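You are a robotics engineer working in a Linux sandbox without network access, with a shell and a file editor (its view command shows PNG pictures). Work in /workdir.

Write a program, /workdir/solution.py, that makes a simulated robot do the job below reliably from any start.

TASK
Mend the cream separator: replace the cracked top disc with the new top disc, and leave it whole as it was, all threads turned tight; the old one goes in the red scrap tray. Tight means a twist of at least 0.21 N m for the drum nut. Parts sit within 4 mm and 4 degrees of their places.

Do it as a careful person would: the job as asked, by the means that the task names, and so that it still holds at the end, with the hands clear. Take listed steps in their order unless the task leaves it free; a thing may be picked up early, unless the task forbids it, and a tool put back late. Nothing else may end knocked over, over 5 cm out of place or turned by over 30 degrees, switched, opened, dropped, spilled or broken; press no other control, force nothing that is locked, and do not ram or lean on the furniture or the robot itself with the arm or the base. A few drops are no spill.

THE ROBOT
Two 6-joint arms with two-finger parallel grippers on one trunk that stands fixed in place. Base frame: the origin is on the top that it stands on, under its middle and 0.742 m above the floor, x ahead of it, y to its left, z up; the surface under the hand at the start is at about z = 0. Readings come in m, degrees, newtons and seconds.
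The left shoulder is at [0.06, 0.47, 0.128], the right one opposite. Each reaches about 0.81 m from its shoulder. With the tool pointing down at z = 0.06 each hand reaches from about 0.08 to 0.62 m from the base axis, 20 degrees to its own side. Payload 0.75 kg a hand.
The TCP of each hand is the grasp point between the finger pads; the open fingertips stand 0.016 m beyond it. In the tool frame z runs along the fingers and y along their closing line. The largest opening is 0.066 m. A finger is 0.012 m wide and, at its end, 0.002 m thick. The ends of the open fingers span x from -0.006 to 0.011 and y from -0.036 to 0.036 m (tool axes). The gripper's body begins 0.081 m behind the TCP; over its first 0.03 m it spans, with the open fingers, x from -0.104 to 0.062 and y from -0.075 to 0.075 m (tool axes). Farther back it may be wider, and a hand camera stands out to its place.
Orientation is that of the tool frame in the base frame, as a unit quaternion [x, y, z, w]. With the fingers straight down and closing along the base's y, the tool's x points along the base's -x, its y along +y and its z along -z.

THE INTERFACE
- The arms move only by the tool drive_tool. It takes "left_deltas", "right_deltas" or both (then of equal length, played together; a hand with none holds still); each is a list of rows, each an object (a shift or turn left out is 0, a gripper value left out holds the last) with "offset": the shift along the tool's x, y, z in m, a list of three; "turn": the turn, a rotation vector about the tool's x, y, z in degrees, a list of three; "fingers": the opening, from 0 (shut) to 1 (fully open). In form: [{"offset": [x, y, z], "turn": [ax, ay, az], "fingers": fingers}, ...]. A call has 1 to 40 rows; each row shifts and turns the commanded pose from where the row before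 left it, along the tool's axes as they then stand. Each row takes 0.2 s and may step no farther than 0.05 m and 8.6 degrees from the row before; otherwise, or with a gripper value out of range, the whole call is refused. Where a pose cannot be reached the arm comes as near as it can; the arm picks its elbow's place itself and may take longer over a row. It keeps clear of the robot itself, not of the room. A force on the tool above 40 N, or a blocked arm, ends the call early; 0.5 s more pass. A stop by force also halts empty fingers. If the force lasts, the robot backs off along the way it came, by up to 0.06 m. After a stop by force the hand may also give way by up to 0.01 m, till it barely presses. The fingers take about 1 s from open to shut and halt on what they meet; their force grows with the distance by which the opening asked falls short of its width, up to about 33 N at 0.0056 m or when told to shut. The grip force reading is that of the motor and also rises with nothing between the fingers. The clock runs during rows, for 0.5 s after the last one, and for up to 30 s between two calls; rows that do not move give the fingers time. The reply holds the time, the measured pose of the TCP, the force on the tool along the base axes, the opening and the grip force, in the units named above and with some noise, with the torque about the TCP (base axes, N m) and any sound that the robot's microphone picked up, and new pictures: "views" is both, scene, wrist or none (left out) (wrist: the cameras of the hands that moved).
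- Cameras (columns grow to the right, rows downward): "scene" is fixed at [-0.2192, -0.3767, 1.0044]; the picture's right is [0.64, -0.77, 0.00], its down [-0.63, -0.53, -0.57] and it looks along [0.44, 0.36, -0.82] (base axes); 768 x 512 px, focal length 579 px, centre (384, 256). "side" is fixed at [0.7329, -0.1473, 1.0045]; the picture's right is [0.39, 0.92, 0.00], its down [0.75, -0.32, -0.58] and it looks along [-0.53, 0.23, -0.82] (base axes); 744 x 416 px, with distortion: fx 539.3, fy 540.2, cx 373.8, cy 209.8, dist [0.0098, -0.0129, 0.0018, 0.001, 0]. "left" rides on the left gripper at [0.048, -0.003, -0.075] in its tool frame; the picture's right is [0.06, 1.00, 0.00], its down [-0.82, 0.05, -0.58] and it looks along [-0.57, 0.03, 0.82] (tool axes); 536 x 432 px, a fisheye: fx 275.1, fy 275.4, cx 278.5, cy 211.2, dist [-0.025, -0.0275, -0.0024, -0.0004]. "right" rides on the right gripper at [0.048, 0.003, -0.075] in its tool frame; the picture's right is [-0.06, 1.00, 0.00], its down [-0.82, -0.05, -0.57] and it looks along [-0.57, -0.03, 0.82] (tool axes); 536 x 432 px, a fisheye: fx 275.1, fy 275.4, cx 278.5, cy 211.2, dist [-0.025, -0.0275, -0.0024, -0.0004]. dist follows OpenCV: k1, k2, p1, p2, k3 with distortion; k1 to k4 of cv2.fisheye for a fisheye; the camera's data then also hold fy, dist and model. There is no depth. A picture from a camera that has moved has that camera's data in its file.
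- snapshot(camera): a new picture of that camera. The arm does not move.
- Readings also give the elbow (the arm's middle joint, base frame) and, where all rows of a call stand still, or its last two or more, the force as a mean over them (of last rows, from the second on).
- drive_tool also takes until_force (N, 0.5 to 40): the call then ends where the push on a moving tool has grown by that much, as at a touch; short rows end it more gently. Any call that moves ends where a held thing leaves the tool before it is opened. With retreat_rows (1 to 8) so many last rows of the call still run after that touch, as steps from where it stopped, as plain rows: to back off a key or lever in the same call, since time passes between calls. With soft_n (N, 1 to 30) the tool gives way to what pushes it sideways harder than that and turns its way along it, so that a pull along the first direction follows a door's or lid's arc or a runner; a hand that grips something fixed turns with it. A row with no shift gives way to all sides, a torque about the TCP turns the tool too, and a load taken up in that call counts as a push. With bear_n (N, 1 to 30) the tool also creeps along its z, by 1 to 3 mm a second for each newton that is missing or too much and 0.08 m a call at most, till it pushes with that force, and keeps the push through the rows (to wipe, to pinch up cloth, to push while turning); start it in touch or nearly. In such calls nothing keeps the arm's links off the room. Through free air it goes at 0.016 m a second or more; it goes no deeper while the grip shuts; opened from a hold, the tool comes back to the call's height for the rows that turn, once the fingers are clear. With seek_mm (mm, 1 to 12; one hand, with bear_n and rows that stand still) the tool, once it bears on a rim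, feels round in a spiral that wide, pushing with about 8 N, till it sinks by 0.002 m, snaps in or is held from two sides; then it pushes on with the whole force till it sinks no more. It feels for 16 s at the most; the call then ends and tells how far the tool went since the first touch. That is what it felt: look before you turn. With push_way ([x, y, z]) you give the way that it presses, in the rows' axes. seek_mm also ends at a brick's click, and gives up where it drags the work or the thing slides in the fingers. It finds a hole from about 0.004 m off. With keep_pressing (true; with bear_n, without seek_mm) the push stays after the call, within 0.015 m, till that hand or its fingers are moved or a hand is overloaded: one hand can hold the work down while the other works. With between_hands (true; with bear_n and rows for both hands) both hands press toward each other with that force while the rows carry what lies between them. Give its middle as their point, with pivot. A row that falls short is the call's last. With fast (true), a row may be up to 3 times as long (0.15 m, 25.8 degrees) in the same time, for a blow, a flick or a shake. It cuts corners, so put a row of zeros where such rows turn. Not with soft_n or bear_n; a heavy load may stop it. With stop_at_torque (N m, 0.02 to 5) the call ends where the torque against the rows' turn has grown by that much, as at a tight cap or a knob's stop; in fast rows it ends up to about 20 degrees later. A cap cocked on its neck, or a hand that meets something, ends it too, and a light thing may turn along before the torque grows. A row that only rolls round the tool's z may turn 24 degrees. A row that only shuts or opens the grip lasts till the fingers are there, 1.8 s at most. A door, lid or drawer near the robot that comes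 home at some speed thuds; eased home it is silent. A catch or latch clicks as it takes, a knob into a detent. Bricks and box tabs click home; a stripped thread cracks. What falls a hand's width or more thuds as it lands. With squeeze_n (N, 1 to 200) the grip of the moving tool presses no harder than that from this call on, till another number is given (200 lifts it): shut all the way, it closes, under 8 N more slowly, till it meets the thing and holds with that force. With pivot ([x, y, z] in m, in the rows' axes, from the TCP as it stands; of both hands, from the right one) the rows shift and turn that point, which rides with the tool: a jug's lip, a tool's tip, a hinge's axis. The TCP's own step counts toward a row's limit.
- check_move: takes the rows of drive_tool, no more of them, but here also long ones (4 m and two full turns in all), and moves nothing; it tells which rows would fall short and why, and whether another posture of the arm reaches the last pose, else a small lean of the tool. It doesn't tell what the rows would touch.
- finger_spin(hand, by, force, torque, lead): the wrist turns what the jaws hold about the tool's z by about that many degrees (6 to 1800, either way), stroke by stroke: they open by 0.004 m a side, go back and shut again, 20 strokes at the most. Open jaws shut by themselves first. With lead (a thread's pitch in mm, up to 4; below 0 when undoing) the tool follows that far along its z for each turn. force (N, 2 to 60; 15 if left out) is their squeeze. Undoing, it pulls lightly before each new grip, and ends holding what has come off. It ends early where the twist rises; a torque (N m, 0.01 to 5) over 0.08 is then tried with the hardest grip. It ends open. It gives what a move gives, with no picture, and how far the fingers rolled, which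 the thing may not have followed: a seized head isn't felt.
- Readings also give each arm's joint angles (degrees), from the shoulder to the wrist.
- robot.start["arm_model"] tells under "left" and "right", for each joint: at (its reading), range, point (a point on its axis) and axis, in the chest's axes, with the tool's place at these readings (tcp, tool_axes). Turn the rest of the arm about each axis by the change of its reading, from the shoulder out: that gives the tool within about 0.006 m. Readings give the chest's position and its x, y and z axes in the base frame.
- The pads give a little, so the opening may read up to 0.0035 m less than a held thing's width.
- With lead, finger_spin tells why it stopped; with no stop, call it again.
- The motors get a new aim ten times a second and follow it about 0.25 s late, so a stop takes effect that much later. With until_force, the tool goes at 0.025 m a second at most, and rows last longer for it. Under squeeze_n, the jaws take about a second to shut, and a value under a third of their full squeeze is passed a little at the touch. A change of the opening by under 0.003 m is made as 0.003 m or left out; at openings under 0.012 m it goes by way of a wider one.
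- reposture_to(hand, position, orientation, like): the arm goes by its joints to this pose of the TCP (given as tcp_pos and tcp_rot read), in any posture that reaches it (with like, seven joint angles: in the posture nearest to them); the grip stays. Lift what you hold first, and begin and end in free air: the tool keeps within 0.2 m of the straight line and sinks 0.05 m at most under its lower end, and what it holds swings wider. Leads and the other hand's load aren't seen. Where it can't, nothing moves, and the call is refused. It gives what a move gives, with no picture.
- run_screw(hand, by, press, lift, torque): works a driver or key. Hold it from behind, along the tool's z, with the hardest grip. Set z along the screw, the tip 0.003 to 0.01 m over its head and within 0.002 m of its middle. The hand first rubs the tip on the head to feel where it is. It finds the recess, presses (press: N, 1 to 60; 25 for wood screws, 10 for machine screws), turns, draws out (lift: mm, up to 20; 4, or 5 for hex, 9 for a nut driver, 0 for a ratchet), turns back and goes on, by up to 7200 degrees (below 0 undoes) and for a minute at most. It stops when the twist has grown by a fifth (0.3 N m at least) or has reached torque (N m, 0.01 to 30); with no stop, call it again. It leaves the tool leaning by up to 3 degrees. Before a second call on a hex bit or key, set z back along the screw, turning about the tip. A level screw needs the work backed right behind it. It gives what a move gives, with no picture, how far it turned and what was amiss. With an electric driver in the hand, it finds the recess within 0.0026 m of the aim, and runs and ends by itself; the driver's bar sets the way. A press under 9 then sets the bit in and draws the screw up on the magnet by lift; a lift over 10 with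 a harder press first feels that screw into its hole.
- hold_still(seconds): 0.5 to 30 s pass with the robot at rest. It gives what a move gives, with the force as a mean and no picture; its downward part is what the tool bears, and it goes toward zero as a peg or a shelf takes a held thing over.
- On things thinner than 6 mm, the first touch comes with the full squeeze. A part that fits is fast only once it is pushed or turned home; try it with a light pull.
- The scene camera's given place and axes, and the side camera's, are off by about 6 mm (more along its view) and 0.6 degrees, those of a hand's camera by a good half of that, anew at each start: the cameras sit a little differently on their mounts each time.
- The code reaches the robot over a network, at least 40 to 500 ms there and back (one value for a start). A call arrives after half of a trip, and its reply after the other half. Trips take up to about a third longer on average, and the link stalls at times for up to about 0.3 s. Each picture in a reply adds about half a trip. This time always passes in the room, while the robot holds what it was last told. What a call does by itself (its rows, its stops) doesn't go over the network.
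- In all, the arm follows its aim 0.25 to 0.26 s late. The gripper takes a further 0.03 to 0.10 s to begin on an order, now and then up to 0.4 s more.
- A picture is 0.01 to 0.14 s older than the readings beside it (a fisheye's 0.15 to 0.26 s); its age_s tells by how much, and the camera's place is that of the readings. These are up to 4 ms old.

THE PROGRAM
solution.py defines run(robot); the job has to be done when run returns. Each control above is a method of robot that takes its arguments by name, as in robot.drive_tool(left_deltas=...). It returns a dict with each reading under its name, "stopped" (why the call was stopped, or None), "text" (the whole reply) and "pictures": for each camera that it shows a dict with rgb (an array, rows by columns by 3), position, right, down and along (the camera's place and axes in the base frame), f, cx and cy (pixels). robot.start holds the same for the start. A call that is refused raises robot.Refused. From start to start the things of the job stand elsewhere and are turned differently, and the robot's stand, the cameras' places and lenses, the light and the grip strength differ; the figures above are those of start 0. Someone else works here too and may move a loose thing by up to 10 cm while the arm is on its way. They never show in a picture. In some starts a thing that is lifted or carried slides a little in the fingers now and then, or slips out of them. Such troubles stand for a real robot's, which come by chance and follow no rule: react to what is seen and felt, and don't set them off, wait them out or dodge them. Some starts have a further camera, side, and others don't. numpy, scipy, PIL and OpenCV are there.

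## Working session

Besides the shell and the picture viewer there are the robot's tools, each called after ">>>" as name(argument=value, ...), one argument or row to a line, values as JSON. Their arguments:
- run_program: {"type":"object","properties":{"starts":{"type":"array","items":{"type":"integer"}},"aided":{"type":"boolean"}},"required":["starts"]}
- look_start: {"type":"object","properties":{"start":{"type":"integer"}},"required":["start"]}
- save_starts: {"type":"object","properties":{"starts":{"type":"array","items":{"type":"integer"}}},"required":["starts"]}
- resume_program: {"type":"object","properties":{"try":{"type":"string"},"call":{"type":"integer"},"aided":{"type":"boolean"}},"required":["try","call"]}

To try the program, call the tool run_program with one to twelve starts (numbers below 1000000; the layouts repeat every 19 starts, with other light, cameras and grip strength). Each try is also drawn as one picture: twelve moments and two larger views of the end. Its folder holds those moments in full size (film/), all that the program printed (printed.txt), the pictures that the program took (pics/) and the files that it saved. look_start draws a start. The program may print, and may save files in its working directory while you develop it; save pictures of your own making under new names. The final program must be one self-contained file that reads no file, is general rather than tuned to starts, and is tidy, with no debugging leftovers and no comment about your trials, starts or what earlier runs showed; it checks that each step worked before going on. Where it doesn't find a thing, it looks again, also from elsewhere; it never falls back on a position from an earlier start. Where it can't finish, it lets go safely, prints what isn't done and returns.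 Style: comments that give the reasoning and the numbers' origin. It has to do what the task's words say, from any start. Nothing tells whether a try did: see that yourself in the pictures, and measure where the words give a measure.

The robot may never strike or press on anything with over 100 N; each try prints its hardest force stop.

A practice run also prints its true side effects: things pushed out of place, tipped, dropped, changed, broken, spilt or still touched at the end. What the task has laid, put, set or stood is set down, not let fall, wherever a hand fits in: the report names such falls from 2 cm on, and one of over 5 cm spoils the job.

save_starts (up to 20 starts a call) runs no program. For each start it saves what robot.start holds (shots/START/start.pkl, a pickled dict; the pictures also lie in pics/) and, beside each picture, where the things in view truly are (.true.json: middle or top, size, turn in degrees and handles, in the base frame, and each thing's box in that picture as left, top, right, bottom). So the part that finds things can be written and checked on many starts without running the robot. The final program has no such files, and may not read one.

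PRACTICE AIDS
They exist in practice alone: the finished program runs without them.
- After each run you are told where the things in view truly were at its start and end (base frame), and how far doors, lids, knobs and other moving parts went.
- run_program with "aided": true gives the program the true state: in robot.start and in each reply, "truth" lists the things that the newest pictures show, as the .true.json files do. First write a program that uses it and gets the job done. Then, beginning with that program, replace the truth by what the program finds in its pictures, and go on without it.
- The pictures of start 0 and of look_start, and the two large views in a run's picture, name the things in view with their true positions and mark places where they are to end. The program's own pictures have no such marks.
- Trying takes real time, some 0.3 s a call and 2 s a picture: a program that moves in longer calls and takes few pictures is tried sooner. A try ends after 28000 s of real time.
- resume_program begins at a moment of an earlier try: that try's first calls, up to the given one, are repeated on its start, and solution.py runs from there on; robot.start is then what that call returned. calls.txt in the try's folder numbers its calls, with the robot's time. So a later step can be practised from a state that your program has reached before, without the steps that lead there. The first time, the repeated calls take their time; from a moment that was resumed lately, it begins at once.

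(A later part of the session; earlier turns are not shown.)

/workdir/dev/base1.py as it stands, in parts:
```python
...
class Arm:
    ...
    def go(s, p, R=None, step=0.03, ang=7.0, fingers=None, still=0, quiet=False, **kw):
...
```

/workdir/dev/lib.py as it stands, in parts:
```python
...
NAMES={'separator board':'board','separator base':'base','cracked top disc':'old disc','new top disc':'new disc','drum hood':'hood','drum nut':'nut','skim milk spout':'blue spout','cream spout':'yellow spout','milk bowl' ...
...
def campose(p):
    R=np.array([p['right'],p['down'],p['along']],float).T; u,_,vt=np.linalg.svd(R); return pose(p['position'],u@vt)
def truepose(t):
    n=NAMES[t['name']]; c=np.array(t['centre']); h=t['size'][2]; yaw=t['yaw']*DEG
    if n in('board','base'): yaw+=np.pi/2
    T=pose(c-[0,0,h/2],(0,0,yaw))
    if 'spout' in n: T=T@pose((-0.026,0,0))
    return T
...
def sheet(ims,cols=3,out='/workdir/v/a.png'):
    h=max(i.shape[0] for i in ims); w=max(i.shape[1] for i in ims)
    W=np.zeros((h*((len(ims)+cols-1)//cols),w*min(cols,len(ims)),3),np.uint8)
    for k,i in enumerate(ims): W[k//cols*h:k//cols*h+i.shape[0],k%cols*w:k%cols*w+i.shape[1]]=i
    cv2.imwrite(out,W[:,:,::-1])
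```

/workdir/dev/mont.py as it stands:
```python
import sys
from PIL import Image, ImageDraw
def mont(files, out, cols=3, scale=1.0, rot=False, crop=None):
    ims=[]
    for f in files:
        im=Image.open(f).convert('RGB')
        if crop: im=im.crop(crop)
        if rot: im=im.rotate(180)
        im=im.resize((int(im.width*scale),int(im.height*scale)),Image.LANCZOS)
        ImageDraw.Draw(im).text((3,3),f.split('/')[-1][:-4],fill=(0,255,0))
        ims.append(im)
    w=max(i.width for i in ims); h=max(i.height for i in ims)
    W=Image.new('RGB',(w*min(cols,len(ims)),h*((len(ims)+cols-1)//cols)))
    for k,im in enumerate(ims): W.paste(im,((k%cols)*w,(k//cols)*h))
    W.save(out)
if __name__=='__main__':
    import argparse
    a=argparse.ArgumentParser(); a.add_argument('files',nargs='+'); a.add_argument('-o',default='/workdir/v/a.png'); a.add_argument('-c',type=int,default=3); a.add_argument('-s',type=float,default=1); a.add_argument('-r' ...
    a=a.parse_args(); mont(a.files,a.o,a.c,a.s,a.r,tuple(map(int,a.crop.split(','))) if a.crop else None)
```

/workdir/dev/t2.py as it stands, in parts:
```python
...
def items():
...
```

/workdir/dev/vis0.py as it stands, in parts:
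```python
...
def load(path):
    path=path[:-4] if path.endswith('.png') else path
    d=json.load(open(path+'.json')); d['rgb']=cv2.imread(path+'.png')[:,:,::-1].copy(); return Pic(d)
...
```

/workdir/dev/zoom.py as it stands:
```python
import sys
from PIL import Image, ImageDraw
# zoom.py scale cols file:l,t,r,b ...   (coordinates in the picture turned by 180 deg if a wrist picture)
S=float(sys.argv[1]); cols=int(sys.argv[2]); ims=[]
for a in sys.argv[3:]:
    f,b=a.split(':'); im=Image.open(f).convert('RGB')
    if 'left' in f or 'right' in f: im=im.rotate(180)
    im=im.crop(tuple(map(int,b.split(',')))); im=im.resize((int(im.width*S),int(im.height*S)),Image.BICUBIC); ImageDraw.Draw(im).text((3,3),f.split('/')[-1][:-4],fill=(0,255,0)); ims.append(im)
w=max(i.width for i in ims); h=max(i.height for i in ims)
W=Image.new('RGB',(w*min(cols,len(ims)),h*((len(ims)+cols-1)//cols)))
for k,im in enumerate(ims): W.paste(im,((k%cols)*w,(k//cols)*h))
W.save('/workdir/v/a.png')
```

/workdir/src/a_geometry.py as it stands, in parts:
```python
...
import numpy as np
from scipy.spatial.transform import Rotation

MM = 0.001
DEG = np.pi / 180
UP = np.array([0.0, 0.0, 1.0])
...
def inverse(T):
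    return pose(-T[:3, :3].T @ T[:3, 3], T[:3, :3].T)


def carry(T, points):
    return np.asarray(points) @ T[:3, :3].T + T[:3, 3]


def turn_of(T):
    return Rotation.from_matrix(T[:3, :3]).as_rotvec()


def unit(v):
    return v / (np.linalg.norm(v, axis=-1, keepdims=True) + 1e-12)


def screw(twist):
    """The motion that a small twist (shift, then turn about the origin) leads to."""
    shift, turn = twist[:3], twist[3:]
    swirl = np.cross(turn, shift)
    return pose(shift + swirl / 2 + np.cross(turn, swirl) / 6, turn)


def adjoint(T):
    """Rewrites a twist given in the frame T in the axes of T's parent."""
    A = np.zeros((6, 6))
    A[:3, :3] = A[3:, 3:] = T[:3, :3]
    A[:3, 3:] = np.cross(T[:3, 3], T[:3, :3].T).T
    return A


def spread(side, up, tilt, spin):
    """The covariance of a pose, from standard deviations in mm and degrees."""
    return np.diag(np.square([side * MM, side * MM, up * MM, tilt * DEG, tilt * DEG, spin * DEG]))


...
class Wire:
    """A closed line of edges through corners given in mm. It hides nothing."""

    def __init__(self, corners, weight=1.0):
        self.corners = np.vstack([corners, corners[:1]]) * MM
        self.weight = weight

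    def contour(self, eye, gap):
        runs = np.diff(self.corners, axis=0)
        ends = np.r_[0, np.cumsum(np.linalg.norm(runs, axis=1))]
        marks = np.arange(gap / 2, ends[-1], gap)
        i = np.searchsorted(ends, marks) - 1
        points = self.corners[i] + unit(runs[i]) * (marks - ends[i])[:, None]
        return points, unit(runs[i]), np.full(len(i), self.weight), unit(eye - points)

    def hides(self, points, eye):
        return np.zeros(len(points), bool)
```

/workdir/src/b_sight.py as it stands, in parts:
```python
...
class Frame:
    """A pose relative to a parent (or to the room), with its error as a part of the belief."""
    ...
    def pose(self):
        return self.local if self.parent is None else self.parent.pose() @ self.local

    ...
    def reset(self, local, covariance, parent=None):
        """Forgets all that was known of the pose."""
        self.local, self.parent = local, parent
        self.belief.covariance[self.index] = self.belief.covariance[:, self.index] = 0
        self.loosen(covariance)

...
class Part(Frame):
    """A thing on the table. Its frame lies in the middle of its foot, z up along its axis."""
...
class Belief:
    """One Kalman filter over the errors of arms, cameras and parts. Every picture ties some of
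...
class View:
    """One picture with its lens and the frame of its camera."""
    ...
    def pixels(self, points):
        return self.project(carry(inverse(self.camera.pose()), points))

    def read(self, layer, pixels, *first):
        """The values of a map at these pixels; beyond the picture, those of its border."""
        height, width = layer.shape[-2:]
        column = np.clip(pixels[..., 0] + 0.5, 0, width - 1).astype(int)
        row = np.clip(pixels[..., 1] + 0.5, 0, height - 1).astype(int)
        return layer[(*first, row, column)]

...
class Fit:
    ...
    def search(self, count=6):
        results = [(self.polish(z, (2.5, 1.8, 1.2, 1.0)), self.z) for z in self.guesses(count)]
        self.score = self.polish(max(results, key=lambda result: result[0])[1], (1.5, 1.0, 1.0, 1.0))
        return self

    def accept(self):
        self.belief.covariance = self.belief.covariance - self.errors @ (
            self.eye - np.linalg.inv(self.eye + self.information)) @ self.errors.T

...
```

View /workdir/v/a.png

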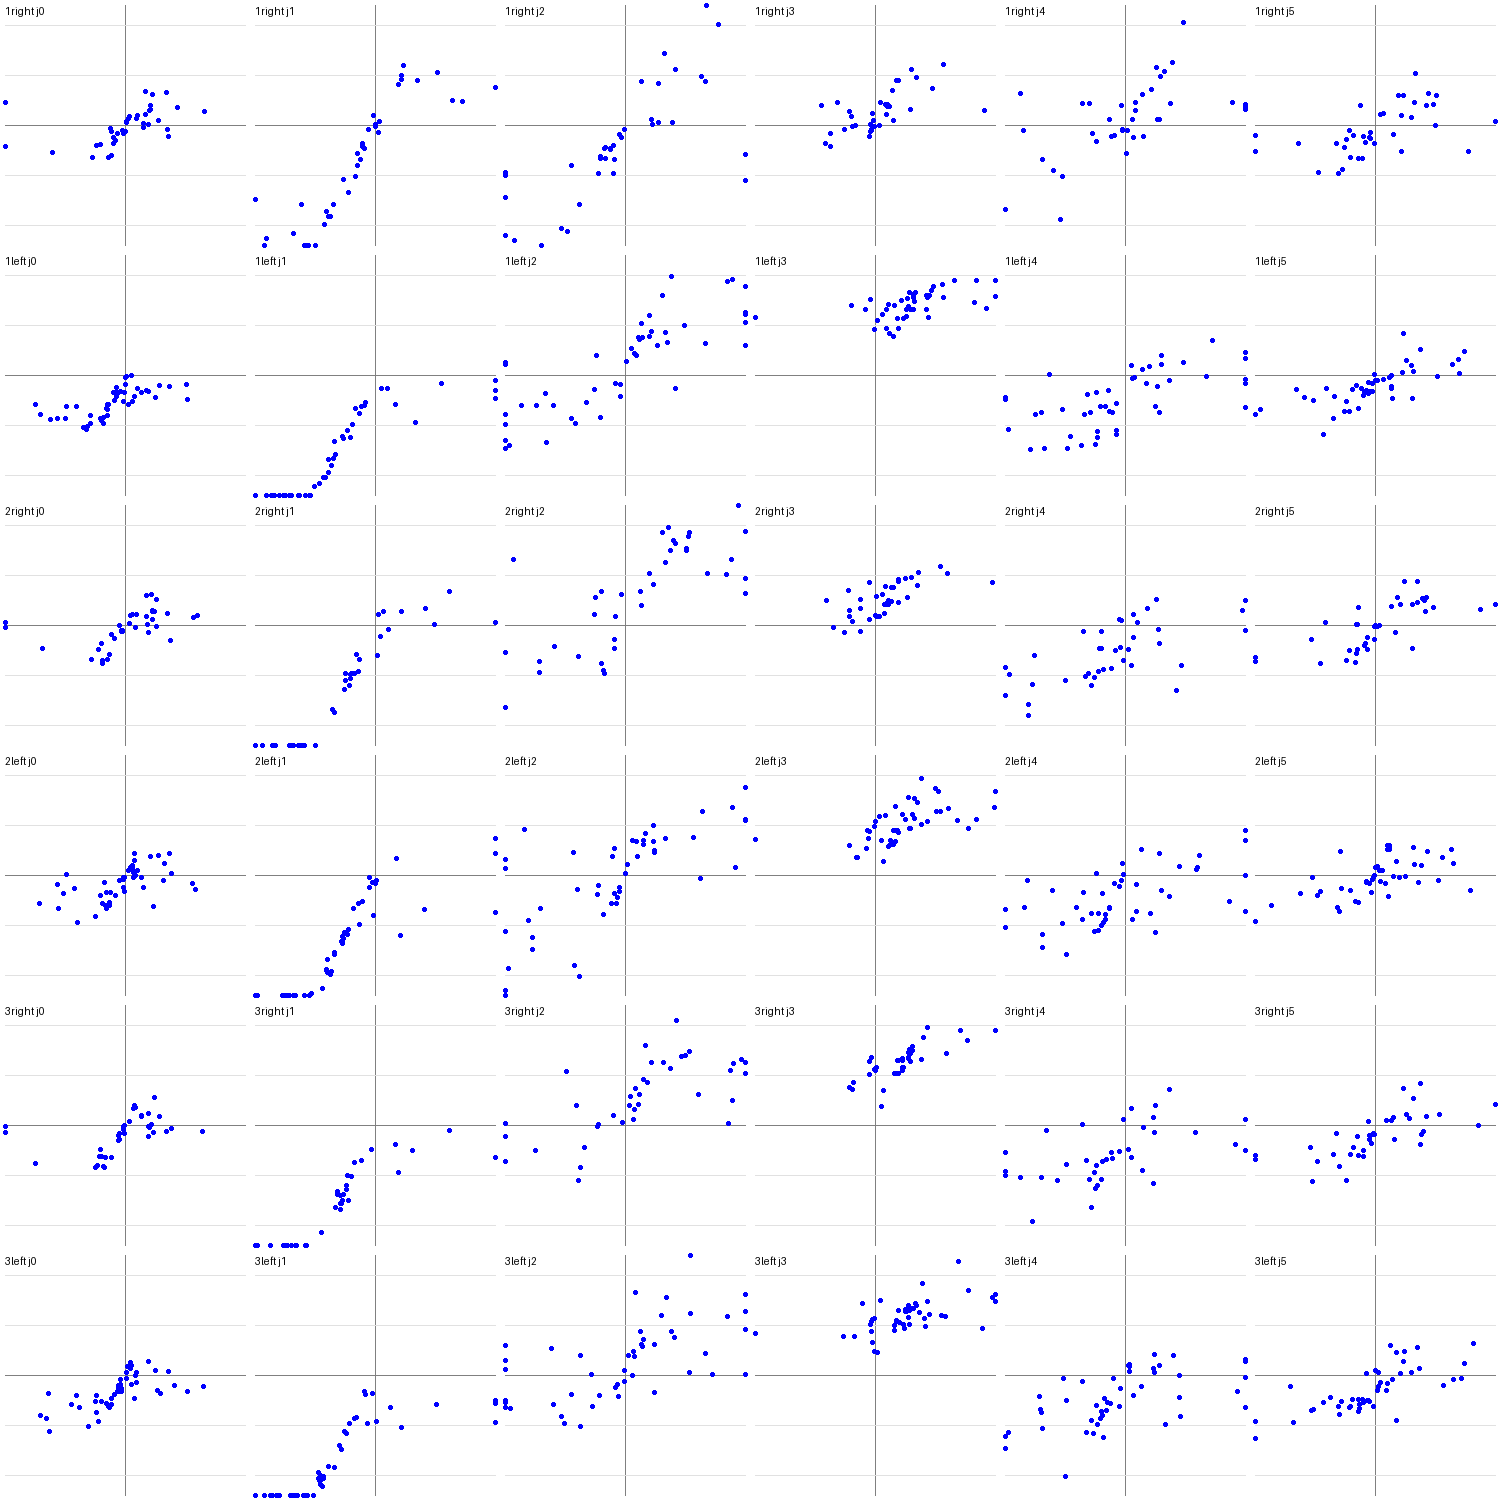

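```bash
cd /workdir; export OMP_NUM_THREADS=1 OPENBLAS_NUM_THREADS=1; cat > dev/t7.py <<'E'
exec(open('/workdir/dev/lib.py').read())
ims=[];crops=[]
for st in range(19):
    s=pickle.load(open(f'/workdir/shots/{st}/start.pkl','rb')); th={}
    for c in('scene','side','left','right'):
        for t in json.load(open(f'/workdir/shots/{st}/pics/000_{c}.true.json'))['things']:
            if t['name'] in NAMES: th[NAMES[t['name']]]=t
    line=''
    for c in('scene','side'):
        b=Belief(); v=View(s['pictures'][c],Frame(b,campose(s['pictures'][c]),spread(6,9,.6,.6))); P={}
        for n in('blue spout','yellow spout','bowl'): P[n]=Part(b,n,SHAPES[n]); P[n].reset(truepose(th[n]),spread(.3,.1,.02,.3))
        P['base']=Part(b,'base',SHAPES['base']); P['base'].reset(pose((*P['bowl'].local[:2,3],.012)),spread(.3,.1,.02,.3))
        f=Fit(v,list(P.values())).search(); f.accept()
        eye=v.camera.pose()[:3,3]; C=P['base'].local[:3,3]; d=unit((eye-C)*[1,1,0])
        pts={'blue':C+d*.063+[0,0,.088],'yell':C+d*.063+[0,0,.128],'base':C+d*.069+[0,0,.058],'floor':C-d*.03+[0,0,.154],'board':C+[0.05,0.2,0],'tray':np.array(th['tray']['centre'])-[0,0,.01]}
        D=np.array(th['new disc']['centre']); pts['disc']=D+unit((eye-D)*[1,1,0])*.021-[0,0,.007]
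        line+=' | %s %3.0f '%(c[1],f.score)
        for n,p in pts.items():
            u,w=v.pixels(p[None])[0].round().astype(int); px=v.rgb[max(w-1,0):w+2,max(u-1,0):u+2].reshape(-1,3)
            if len(px) and n not in('floor','base'):
                h,sa,va=cv2.cvtColor(np.uint8(np.median(px,0))[None,None],cv2.COLOR_RGB2HSV)[0,0]; line+='%s %3d,%2d,%3d '%(n[:2],2*int(h),sa/2.56,va)
        u,w=v.pixels(D[None])[0].round().astype(int); big=np.pad(v.rgb,((50,50),(50,50),(0,0))); crops.append(cv2.resize(big[w+10:w+90,u+10:u+90],None,fx=2,fy=2,interpolation=cv2.INTER_CUBIC))
    print('%2d'%st,line)
sheet(crops,10)
E
python3 dev/t7.py
```

```text
 0  | c  98 bl 230,31, 94 ye  40,83,178 bo  36,35,221 tr  10,66,197 di  24,34,164  | i  79 bl 308, 8, 88 ye  40,78,179 bo  38,33,211 tr   8,80,190 di  32, 9,225 
 1  | c  96 bl 216,51,171 ye  50,76,231 bo  28,32,104 tr   8,81,210 di  36,11,242  | i  76 bl 216,53,174 ye  50,75,225 bo  32,42,137 tr   6,80,205 di  34, 8,236 
 2  | c  91 bl 220,42,112 ye  42,84,192 bo  24,32, 88 tr   6,82,209 di  34,14,237  | i  86 bl 230,13, 44 ye  38,92,118 bo  36,39,161 tr   6,84,136 di  30, 5,166 
 3  | c 104 bl 220,49,152 ye  48,78,213 bo  40,39,245 tr   6,82,208 di  60, 1,254  | i  93 bl 222,50, 78 ye  40,85,139 bo  32,42, 58 tr  16,46,194 di  34,16,176 
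 4  | c  97 bl 218,44,157 ye  46,78,233 bo  36,40,247 tr   8,82,219 di  44, 9,255  | i  82 bl 248, 7, 91 ye  40,81,180 bo  42,34,220 tr   6,82,196 di  46, 7,229 
 5  | c 100 bl 214,49,184 ye  52,75,230 bo  38,37,223 tr   6,87,154 di  36, 5,243  | i  81 bl 224,35,108 ye  42,83,201 bo  36,30,252 tr   6,76,191 di  26,19,209 
 6  | c  87 bl 216,50,110 ye  48,82,171 bo  32,32, 70 tr   8,84,158 di  46, 8,199  | i  81 bl 230,25, 68 ye  36,83,166 bo  36,38,234 tr  18,59, 60 di  30,26,203 
 7  | c  91 bl  20,24,102 ye  30,75,185 bo  36,40,251 tr   8,78,234 di  30,23,254  | i  77 bl 214,45,146 ye  50,75,221 bo  40,35,229 tr   8,80,200 di  44, 7,243 
 8  | c  99 bl 232,16, 47 ye  34,89,134 bo  42, 7,240 tr  12,52,194 di  26,55,107  | i  90 bl 222,35,107 ye  42,82,184 bo  38,36,224 tr   8,82,194 di  38,14,223 
 9  | c  99 bl 216,41,182 ye  48,78,254 bo  18,41, 46 tr   8,80,239 di   0, 0,255  | i  82 bl 236,12, 95 ye  40,86,207 bo  36,35,250 tr   8,83,219 di  30,14,247 
10  | c  98 bl 224,39,138 ye  40,84,231 bo  58,29,253 tr   6,80,255 di  60, 0,254  | i  82 bl 324,10, 49 ye  32,89,143 bo  36,41,215 tr   8,71,201 di  24,62,121 
11  | c  92 bl 218,45,143 ye  46,80,213 bo  36,35,245 tr   8,83,201 di  30,15,234  | i  76 bl 226,33, 72 ye  38,87,155 bo  40,14,239 tr  28,35, 31 di  24,36,155 
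12  | c 103 bl 212,41,178 ye  46,73,249 bo  34,40,242 tr   6,85,191 di  32,14,255  | i  82 bl 228,34,112 ye  36,83,217 bo  24,48, 74 tr  10,53,255 di  24,31,230 
13  | c  99 bl 224,38, 65 ye  36,88,141 bo  36,40,216 tr  12,64,193 di  32,36,168  | i  73 bl 216,51,156 ye  50,74,208 bo  40,37,219 tr   6,85,186 di  38, 7,231 
14  | c  76 bl 214,51,188 ye  50,73,232 bo  24,25,103 tr   6,80,197 di  20, 2,252  | i  85 bl 230,20, 87 ye  40,86,191 bo  34,35,233 tr   6,83,196 di  36,85,156 
15  | c  89 bl 216,44,167 ye  48,75,240 bo  36,35,245 tr   8,79,219 di  36, 6,255  | i  71 bl 236,14,112 ye  42,80,217 bo  42,31,253 tr   8,77,222 di  40,13,253 
16  | c  94 bl 230,30,106 ye  40,84,186 bo  38,34,232 tr   6,80,215 di  34, 9,248  | i  83 bl 280,10, 55 ye  32,88,155 bo  36,34,237 tr  10,57,211 di  26,26,173 
17  | c 104 bl 216,47,158 ye  50,78,209 bo  34,25,144 tr   8,78,210 di 100, 2,245  | i  62 bl 216,34,110 ye  46,84,195 bo  38,42,152 tr   8,77,211 di  72, 7,233 
18  | c  86 bl 220,34,118 ye  44,82,202 bo  42,27,231 tr  30,28,109 di  38,18,222  | i  82 bl 216,49,186 ye  52,60,238 bo  38,27,233 tr   6,77,202 di  34,17,210 
```

View /workdir/v/a.png

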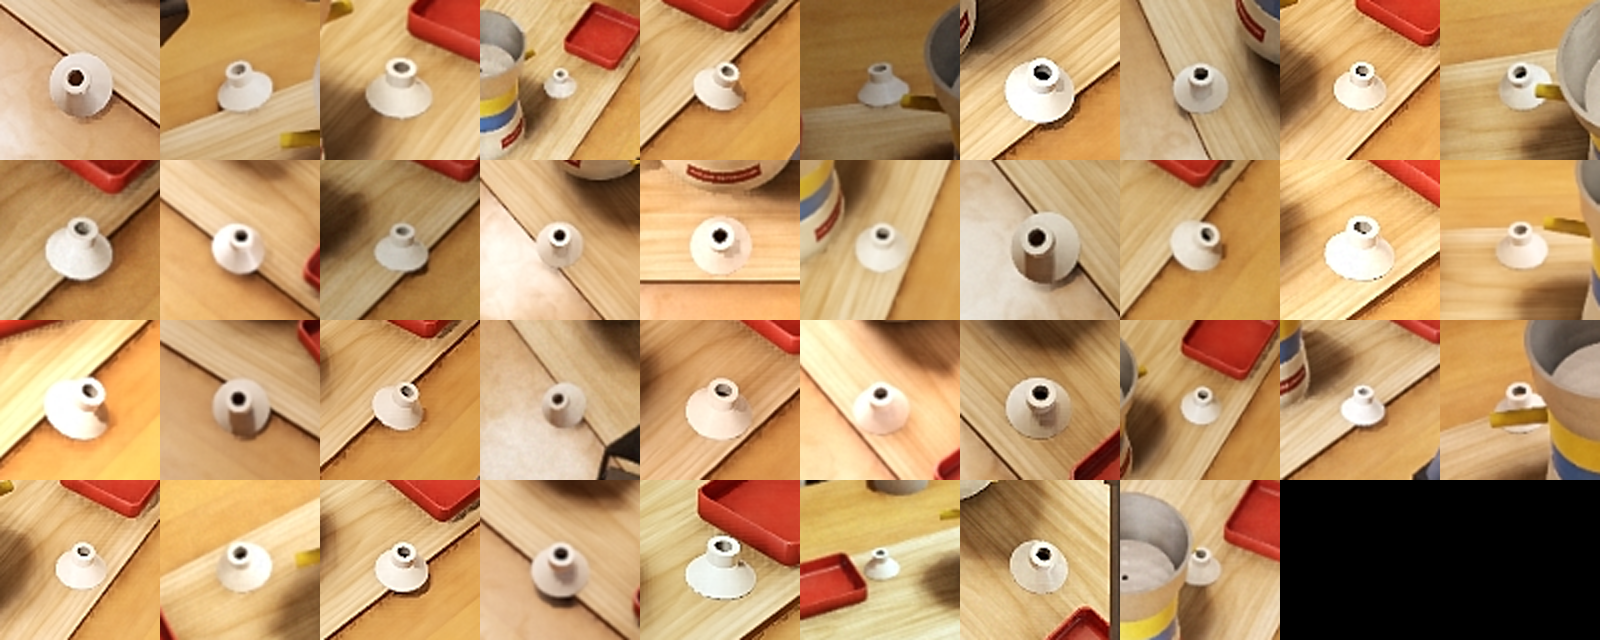

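```bash
cd /workdir; python3 dev/zoom.py 4 3 runs/003_start0/pics/031_right.png:360,205,490,340 runs/010_start0/pics/354_right.png:0,200,130,335 runs/012_start3/pics/024_right.png:200,290,330,425 >/dev/null 2>&1; ls runs/012_start3/pics | head -30 | tr '\n' ' '; python3 dev/mont.py runs/010_start0/pics/339_right.png runs/010_start0/pics/348_right.png runs/010_start0/pics/345_right.png -r -c 3 -s 1.1
```

```text
000_left.json 000_left.png 000_right.json 000_right.png 000_scene.json 000_scene.png 000_side.json 000_side.png 001_right.json 001_right.png 002_right.json 002_right.png 003_right.json 003_right.png 005_right.json 005_right.png 006_right.json 006_right.png 007_right.json 007_right.png 008_right.json 008_right.png 010_right.json 010_right.png 011_right.json 011_right.png 013_right.json 013_right.png 014_right.json 014_right.png 
```

View /workdir/v/a.png

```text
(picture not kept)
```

```bash
cd /workdir; ls src dev; wc -l src/*
```

```text
dev:
base0.py
base1.py
bundle.py
e1.py
e10.py
e11.py
e2.py
e3.py
e4.py
e5.py
e6.py
e7.py
e8.py
e9.py
eng0.py
finger.pkl
fitfinger.py
lib.py
mont.py
mount.pkl
ortho.py
t1.py
t2.pkl
t2.py
t3.py
t4.pkl
t4.py
t5.py
t6.py
t7.py
vis0.py
zoom.py

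src:
a_geometry.py
b_sight.py
c_parts.py
  135 src/a_geometry.py
  274 src/b_sight.py
   44 src/c_parts.py
  453 total
```

```bash
cd /workdir; cat > src/d_arm.py <<'E'


# ------------------------------------------------------------------ the arms

TIP = np.array([3, 0, 15.5]) * MM       # the middle between the fingertips, in the tool frame
FULL_OPENING = 0.066
ROLL_LIMIT = 160 * DEG                  # the wrist rolls to 175 degrees; the rest is kept for corrections

# The +y finger in mm, its y counted from half the opening, as measured in the hands' own pictures:
# its three sharpest edges, and a line round all of it that the camera sees.
FINGER_EDGES = [[(-1.2, 0.1, 14.5), (-22.8, 6.1, -44.4)], [(-1.5, -0.1, 15.1), (7.5, 0, 15.2)],
                [(8.9, 1.9, 15.3), (15.1, 15.5, -15.6)]]
FINGER_SHADOW = np.array([(-19, 5, -59), (-27, 5, -52), (-23, 5, -44), (-1.5, -1, 16.5), (9.5, 2.5, 16.5),
                          (16, 17, -14.5), (25, 20, -38), (25, 29, -39), (28, 33, -50)]) * MM


class Arm(Frame):
    """A hand whose true pose is its reading, bent by errors that the pictures bring to light:
    six joint offsets, a shift of the arm's foot, and a rest that wanders as the arm moves.
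    The sizes of these errors are those found by fitting pictures taken all over the table."""

    LASTING = np.square(np.r_[np.array([1.5, 0.6, 0.6, 3, 1.6, 1.6]) * DEG, [2 * MM] * 3])
    WANDER = spread(0.8, 0.8, 0.2, 0.25)

    def __init__(self, robot, belief, side):
        self.robot, self.side, self.held = robot, side, None
        model = robot.start["arm_model"][side]
        joints = np.array(model["point"])
        self.shoulder = joints[1] + robot.start["chest position"]
        self.upper, self.fore, self.hand = np.linalg.norm([joints[3] - joints[1], joints[5] - joints[3],
                                                           joints[5] - model["tcp"]], axis=1)
        super().__init__(belief, np.zeros(15), block_diag(np.diag(self.LASTING), self.WANDER))
        self.reading = None
        self.take(robot.start)
        self.mount = inverse(self.reading) @ camera_pose(robot.start["pictures"][side])
        self.camera = Frame(belief, self.mount.copy(), spread(3, 4, 0.3, 0.3), self)

    # -- kinematics

    def posture(self, at, way):
        """Wrist, elbow and the axes of elbow, forearm and wrist for tools at 'at' that point
        along 'way', with the elbow up. Takes single vectors or arrays of them."""
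        wrist = at - self.hand * way
        span = wrist - self.shoulder
        length = np.linalg.norm(span, axis=-1, keepdims=True)
        across = unit(np.cross(UP, span))
        along = np.minimum((length ** 2 + self.upper ** 2 - self.fore ** 2) / (2 * length), self.upper)
        elbow = self.shoulder + unit(span) * along + np.cross(unit(span), across) * np.sqrt(self.upper ** 2 - along ** 2)
        forearm = unit(wrist - elbow)
        return wrist, elbow, across, forearm, unit(np.cross(forearm, way))

    def roll(self, T):
        """The angle of the last joint for these tool poses."""
        hinge = self.posture(T[..., :3, 3], T[..., :3, 2])[4]
        return np.arctan2(np.sum(np.cross(hinge, T[..., :3, 1]) * T[..., :3, 2], -1), np.sum(hinge * T[..., :3, 1], -1))

    def poses(self, at, way, roll):
        """The tool poses with these places, directions and angles of the last joint."""
        hinge, roll = self.posture(at, way)[4], np.asarray(roll)[..., None]
        closing = hinge * np.cos(roll) + np.cross(way, hinge) * np.sin(roll)
        T = np.zeros(closing.shape[:-1] + (4, 4))
        T[..., :3, :] = np.stack(np.broadcast_arrays(np.cross(closing, way), closing, way, at), -1)
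        T[..., 3, 3] = 1
        return T

    def strain(self, T):
        """A cost for each tool pose: 0 where the arm is at ease, infinite where it can't go.
        The wrist bends to 126 degrees, and below 20 the forearm would whirl round."""
        wrist, _, _, forearm, _ = self.posture(T[..., :3, 3], T[..., :3, 2])
        spare = self.upper + self.fore - np.linalg.norm(wrist - self.shoulder, axis=-1)
        bend = np.arccos(np.clip(np.sum(forearm * T[..., :3, 2], -1), -1, 1)) / DEG
        roll = np.abs(self.roll(T))
        fine = (spare > 10 * MM) & (spare < 0.42) & (bend > 20) & (bend < 120) & (roll < ROLL_LIMIT)
        return np.where(fine, np.square(np.maximum(1 - spare / 0.05, 0)) * 3 + 0.3 * np.square(roll / 2), np.inf)

    def twists(self, reading):
        wrist, elbow, across, forearm, hinge = self.posture(reading[:3, 3], reading[:3, 2])
        axes = np.array([UP, across, across, forearm, hinge, reading[:3, 2]])
        through = np.array([self.shoulder, self.shoulder, elbow, wrist, wrist, wrist])
        return np.c_[np.r_[np.cross(through, axes).T, axes.T], np.eye(6, 3)]

    def truth(self, reading):
        return screw(self.twists(reading) @ self.local[:9]) @ reading @ screw(self.local[9:])

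    def pose(self):
        return self.truth(self.reading)

    def jacobian(self):
        J = np.zeros((6, len(self.belief.covariance)))
        J[:, self.index] = np.c_[self.twists(self.reading), adjoint(self.pose())]
        return J

    def correct(self, error):
        self.local = self.local + error

    def register(self, reading):
        """Takes a new reading. The farther the hand has gone, the less the wandering error is known."""
        if self.reading is not None:
            step = inverse(self.reading) @ reading
            keep = np.exp(-np.linalg.norm(step[:3, 3]) / 0.15 - np.linalg.norm(turn_of(step)) / 2 - 0.01)
            wander = slice(self.index.start + 9, self.index.stop)
            self.local[9:] *= keep
            self.belief.covariance[wander] *= keep
            self.belief.covariance[:, wander] *= keep
            self.belief.covariance[wander, wander] += (1 - keep ** 2) * self.WANDER
        self.reading = reading

    # -- motion

    def take(self, reply):
        self.register(pose(reply[self.side + "_tcp_pos"], Rotation.from_quat(reply[self.side + "_tcp_rot"]).as_matrix()))
        self.opening = reply[self.side + "_opening"]
        self.torque = np.array(reply[self.side + "_wrist_torque"])

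    def drive(self, rows, **stops):
        """Plays the rows. Returns whether all of them ran."""
        for first in range(0, len(rows), 40):
            reply = self.robot.drive_tool(**{self.side + "_deltas": rows[first:first + 40]}, views="none", **stops)
            self.take(reply)
            if reply["stopped"]:
                return False
        return True

    def line(self, start, end, count):
        """Poses along the straight line, rolling the way that the wrist's stops allow."""
        t = np.linspace(0, 1, count + 1)[:, None]
        return self.poses(start[:3, 3] * (1 - t) + end[:3, 3] * t, unit(start[:3, 2] * (1 - t) + end[:3, 2] * t),
                          self.roll(start) * (1 - t[:, 0]) + self.roll(end) * t[:, 0])

    def move(self, *targets, step=0.03, **stops):
        """Moves the true tool through these poses. The rows are laid from the reading on, so the
        joints' friction makes the hand fall short by some millimetres, but never overshoot."""
        rows, start = [], self.reading
        for target in targets:
            end = target
            for _ in range(3):
                end = end @ inverse(self.truth(end)) @ target
            rough = self.line(start, end, 12)
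            swing = 12 * max(np.linalg.norm(turn_of(inverse(a) @ b)) for a, b in zip(rough, rough[1:]))
            path = self.line(start, end, int(max(np.linalg.norm(end[:3, 3] - start[:3, 3]) / step, swing / (7 * DEG))) + 1)
            for a, b in zip(path, path[1:]):
                change = inverse(a) @ b
                rows.append({"offset": change[:3, 3].tolist(), "turn": (turn_of(change) / DEG).tolist()})
            start = end
        return self.drive(rows + [{}], **stops)

    def settle(self, target, within=1 * MM, height=1 * MM, point=TIP):
        """Corrects until a point of the tool is that near its place, sideways and in height.
        The big joints break loose in jumps of about 2 mm, so the last bit is left to the wrist."""
        for _ in range(7):
            now = self.pose()
            miss = carry(target, point) - carry(now, point)
            aside = np.linalg.norm(miss[:2])
            near = abs(miss[2]) < height and np.linalg.norm(turn_of(inverse(now) @ target)) < 1.2 * DEG
            if near and aside < within:
                return True
            if near and aside < 2 * MM:
                wrist = carry(now, -self.hand * UP)
                lever = carry(now, point) - wrist
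                self.move(pose(wrist, np.cross(lever, miss * [1, 1, 0]) / (lever @ lever)) @ pose(-wrist) @ now)
            else:
                self.move(target, step=0.01)
        return False

    def lower(self, target, force):
        """Goes gently to a pose below, or until something bears the hand. Returns the height left.
        Friction alone can trip the stop on force, so only two stops in one place count."""
        stops = []
        for _ in range(6):
            ran = self.move(target, step=4 * MM, until_force=force)
            left = self.pose()[2, 3] - target[2, 3]
            if left < 1.5 * MM or not ran and stops and stops[-1] - left < 1 * MM:
                break
            stops += [] if ran else [left]
        return left

    def spin(self, angle, lead=0.0, step=24 * DEG, **stops):
        """Rolls the tool about its own axis, going ahead by 'lead' for each full turn."""
        count = int(abs(angle) / step) + 1
        row = {"turn": [0, 0, angle / count / DEG]}
        rows = []
        for _ in range(count):
            rows.append(dict(row, offset=[0, 0, lead * angle / count / (2 * np.pi)]))
        return self.drive(rows, **stops)

    def fingers(self, opening):
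        self.drive([{"fingers": min(opening / FULL_OPENING, 1.0)}, {}])

    def balls(self, opening):
        """Balls (x, y, z, radius) in the tool frame that cover the fingers, the gripper's body and its camera."""
        half = opening / 2 / MM
        fingers = [(x, sign * (half + y), z, r) for sign in (1, -1)
                   for x, y, z, r in ((3, 1, 11, 6), (2, 6, -5, 12), (0, 11, -25, 20), (0, 15, -48, 28))]
        body = [(x, y, -106, 27) for x in (-80, -25, 40) for y in (-52, 0, 52)]
        return np.array(fingers + body + [(60, 0, -90, 32), (0, 0, -160, 60), (0, 0, -210, 55)]) * MM
E
python3 - <<'E'
s=open('/workdir/src/a_geometry.py').read()
s=s.replace("from scipy.spatial.transform import Rotation","from scipy.linalg import block_diag\nfrom scipy.spatial.transform import Rotation")
s=s.replace('''def spread(''','''def raised(T, height):
    return pose(height * UP) @ T


def camera_pose(picture):
    axes = np.array([picture["right"], picture["down"], picture["along"]], float).T
    return pose(picture["position"], Rotation.from_matrix(axes).as_matrix())


def spread(''')
s=s.replace('''    """A closed line of edges through corners given in mm. It hides nothing."""

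    def __init__(self, corners, weight=1.0):
        self.corners = np.vstack([corners, corners[:1]]) * MM
''','''    """A line of edges through corners given in mm. It hides nothing."""

    def __init__(self, corners, weight=1.0, closed=True):
        self.corners = np.array(list(corners) + list(corners[:1]) * closed) * MM
''')
open('/workdir/src/a_geometry.py','w').write(s)
E
```

```text
(no output)
```

```bash
cd /workdir; ls; ls src dev runs; cat src/a_geometry.py
```

```text
dev
pics
runs
shots
solution.py
src
start0
v
dev:
base0.py
base1.py
bundle.py
e1.py
e10.py
e11.py
e2.py
e3.py
e4.py
e5.py
e6.py
e7.py
e8.py
e9.py
eng0.py
finger.pkl
fitfinger.py
lib.py
mont.py
mount.pkl
ortho.py
t1.py
t2.pkl
t2.py
t3.py
t4.pkl
t4.py
t5.py
t6.py
t7.py
vis0.py
zoom.py

runs:
002_start0
003_start0
004_start0
005_start0
006_start0
007_start0
008_start0
009_start0
010_start0
011_start1
011_start10
011_start2
011_start3
011_start6
012_start10
012_start2
012_start3
012_start6
013_start1
013_start2
013_start3

src:
a_geometry.py
b_sight.py
c_parts.py
d_arm.py
import cv2
import numpy as np
from scipy.linalg import block_diag
from scipy.spatial.transform import Rotation

MM = 0.001
DEG = np.pi / 180
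UP = np.array([0.0, 0.0, 1.0])


# ------------------------------------------------------------------ rigid motions

def pose(at=(0, 0, 0), turn=(0, 0, 0)):
    """A 4 x 4 pose from a place and a rotation (a vector in radians, or a matrix)."""
    T = np.eye(4)
    T[:3, :3] = turn if np.ndim(turn) == 2 else Rotation.from_rotvec(np.array(turn, float)).as_matrix()
    T[:3, 3] = at
    return T


def inverse(T):
    return pose(-T[:3, :3].T @ T[:3, 3], T[:3, :3].T)


def carry(T, points):
    return np.asarray(points) @ T[:3, :3].T + T[:3, 3]


def turn_of(T):
    return Rotation.from_matrix(T[:3, :3]).as_rotvec()


def unit(v):
    return v / (np.linalg.norm(v, axis=-1, keepdims=True) + 1e-12)


def screw(twist):
    """The motion that a small twist (shift, then turn about the origin) leads to."""
    shift, turn = twist[:3], twist[3:]
    swirl = np.cross(turn, shift)
    return pose(shift + swirl / 2 + np.cross(turn, swirl) / 6, turn)


def adjoint(T):
    """Rewrites a twist given in the frame T in the axes of T's parent."""
    A = np.zeros((6, 6))
    A[:3, :3] = A[3:, 3:] = T[:3, :3]
    A[:3, 3:] = np.cross(T[:3, 3], T[:3, :3].T).T
    return A


def raised(T, height):
    return pose(height * UP) @ T


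def camera_pose(picture):
    axes = np.array([picture["right"], picture["down"], picture["along"]], float).T
    return pose(picture["position"], Rotation.from_matrix(axes).as_matrix())


def spread(side, up, tilt, spin):
    """The covariance of a pose, from standard deviations in mm and degrees."""
    return np.diag(np.square([side * MM, side * MM, up * MM, tilt * DEG, tilt * DEG, spin * DEG]))


# ------------------------------------------------------------------ shapes

class Lathe:
    """A solid of revolution. Its outline lists (radius, height) in mm with the solid on the
    left, and how well the circle at that corner and the flank after it show in a picture."""

    def __init__(self, outline, place=np.eye(4)):
        outline = np.array(outline, float)
        self.corners = np.vstack([outline[:, :2], outline[:1, :2]]) * MM
        self.circles, self.flanks = outline[:, 2], outline[:, 3]
        self.place = place

    def contour(self, eye, gap):
        """Points, tangents and weights of the edges as seen from the eye, about gap apart,
        and for each a way off the surface, from where its visibility is tested."""
        eye = carry(inverse(self.place), eye)
        runs = np.diff(self.corners, axis=0)
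        normals = unit(runs[:, ::-1] * [1, -1])
        rows = []
        for i, (r, z) in enumerate(self.corners[:-1]):
            if self.circles[i]:
                angles = np.linspace(0, 2 * np.pi, int(np.clip(6.3 * r / gap, 10, 160)), endpoint=False)
                out = unit(normals[i - 1] + normals[i])
                rows += [(a, r, z, 0, 1, 0, *out, self.circles[i], i, 0) for a in angles]
            # A flank's silhouette lies where its normal is square to the line of sight.
            count = int(np.linalg.norm(runs[i]) / gap)
            if self.flanks[i] and normals[i, 0] > 0.05:
                side = (r - normals[i, 1] / normals[i, 0] * (eye[2] - z)) / np.hypot(*eye[:2])
                if abs(side) < 0.97:
                    along = unit(runs[i])
                    rows += [(np.arctan2(eye[1], eye[0]) + sign * np.arccos(side), *(self.corners[i] + t * runs[i]),
                              along[0], 0, along[1], *normals[i], self.flanks[i], i, t)
                             for t in (np.arange(count) + 0.5) / max(count, 1) for sign in (1, -1)]
        rows = np.array(rows).reshape(-1, 11)
        radial = np.c_[np.cos(rows[:, 0]), np.sin(rows[:, 0]), 0 * rows[:, 0]]
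        points = radial * rows[:, 1:2] + UP * rows[:, 2:3]
        tangents = radial * rows[:, 3:4] + np.cross(UP, radial) * rows[:, 4:5] + UP * rows[:, 5:6]
        outward = radial * rows[:, 6:7] + UP * rows[:, 7:8]
        R = self.place[:3, :3]
        self.last = (rows, radial @ R.T, R[:, 2])
        return carry(self.place, points), tangents @ R.T, rows[:, 8], outward @ R.T

    def hides(self, points, eye):
        """Whether the way from each point to the eye passes through one of the outline's cones."""
        back = inverse(self.place)
        P = carry(back, points)
        E = carry(back, eye) - P
        r, z = self.corners[:-1].T
        dr, dz = np.diff(self.corners, axis=0).T
        dz = np.where(np.abs(dz) < 2e-5, 2e-5, dz)
        start, rise = r + dr / dz * (P[:, 2:] - z), dr / dz * E[:, 2:]
        a = np.sum(E[:, :2] ** 2, 1)[:, None] - rise ** 2
        b = np.sum(P[:, :2] * E[:, :2], 1)[:, None] - start * rise
        c = np.sum(P[:, :2] ** 2, 1)[:, None] - start ** 2
        square = b * b - a * c
        hidden = np.zeros(len(P), bool)
        for sign in (1, -1):
            t = (sign * np.sqrt(np.maximum(square, 0)) - b) / a
            share = (P[:, 2:] + t * E[:, 2:] - z) / dz
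            hidden |= np.any((square > 0) & (t > 0) & (t < 1) & (share >= 0) & (share <= 1), 1)
        return hidden


class Wire:
    """A line of edges through corners given in mm. It hides nothing."""

    def __init__(self, corners, weight=1.0, closed=True):
        self.corners = np.array(list(corners) + list(corners[:1]) * closed) * MM
        self.weight = weight

    def contour(self, eye, gap):
        runs = np.diff(self.corners, axis=0)
        ends = np.r_[0, np.cumsum(np.linalg.norm(runs, axis=1))]
        marks = np.arange(gap / 2, ends[-1], gap)
        i = np.searchsorted(ends, marks) - 1
        points = self.corners[i] + unit(runs[i]) * (marks - ends[i])[:, None]
        return points, unit(runs[i]), np.full(len(i), self.weight), unit(eye - points)

    def hides(self, points, eye):
        return np.zeros(len(points), bool)
```

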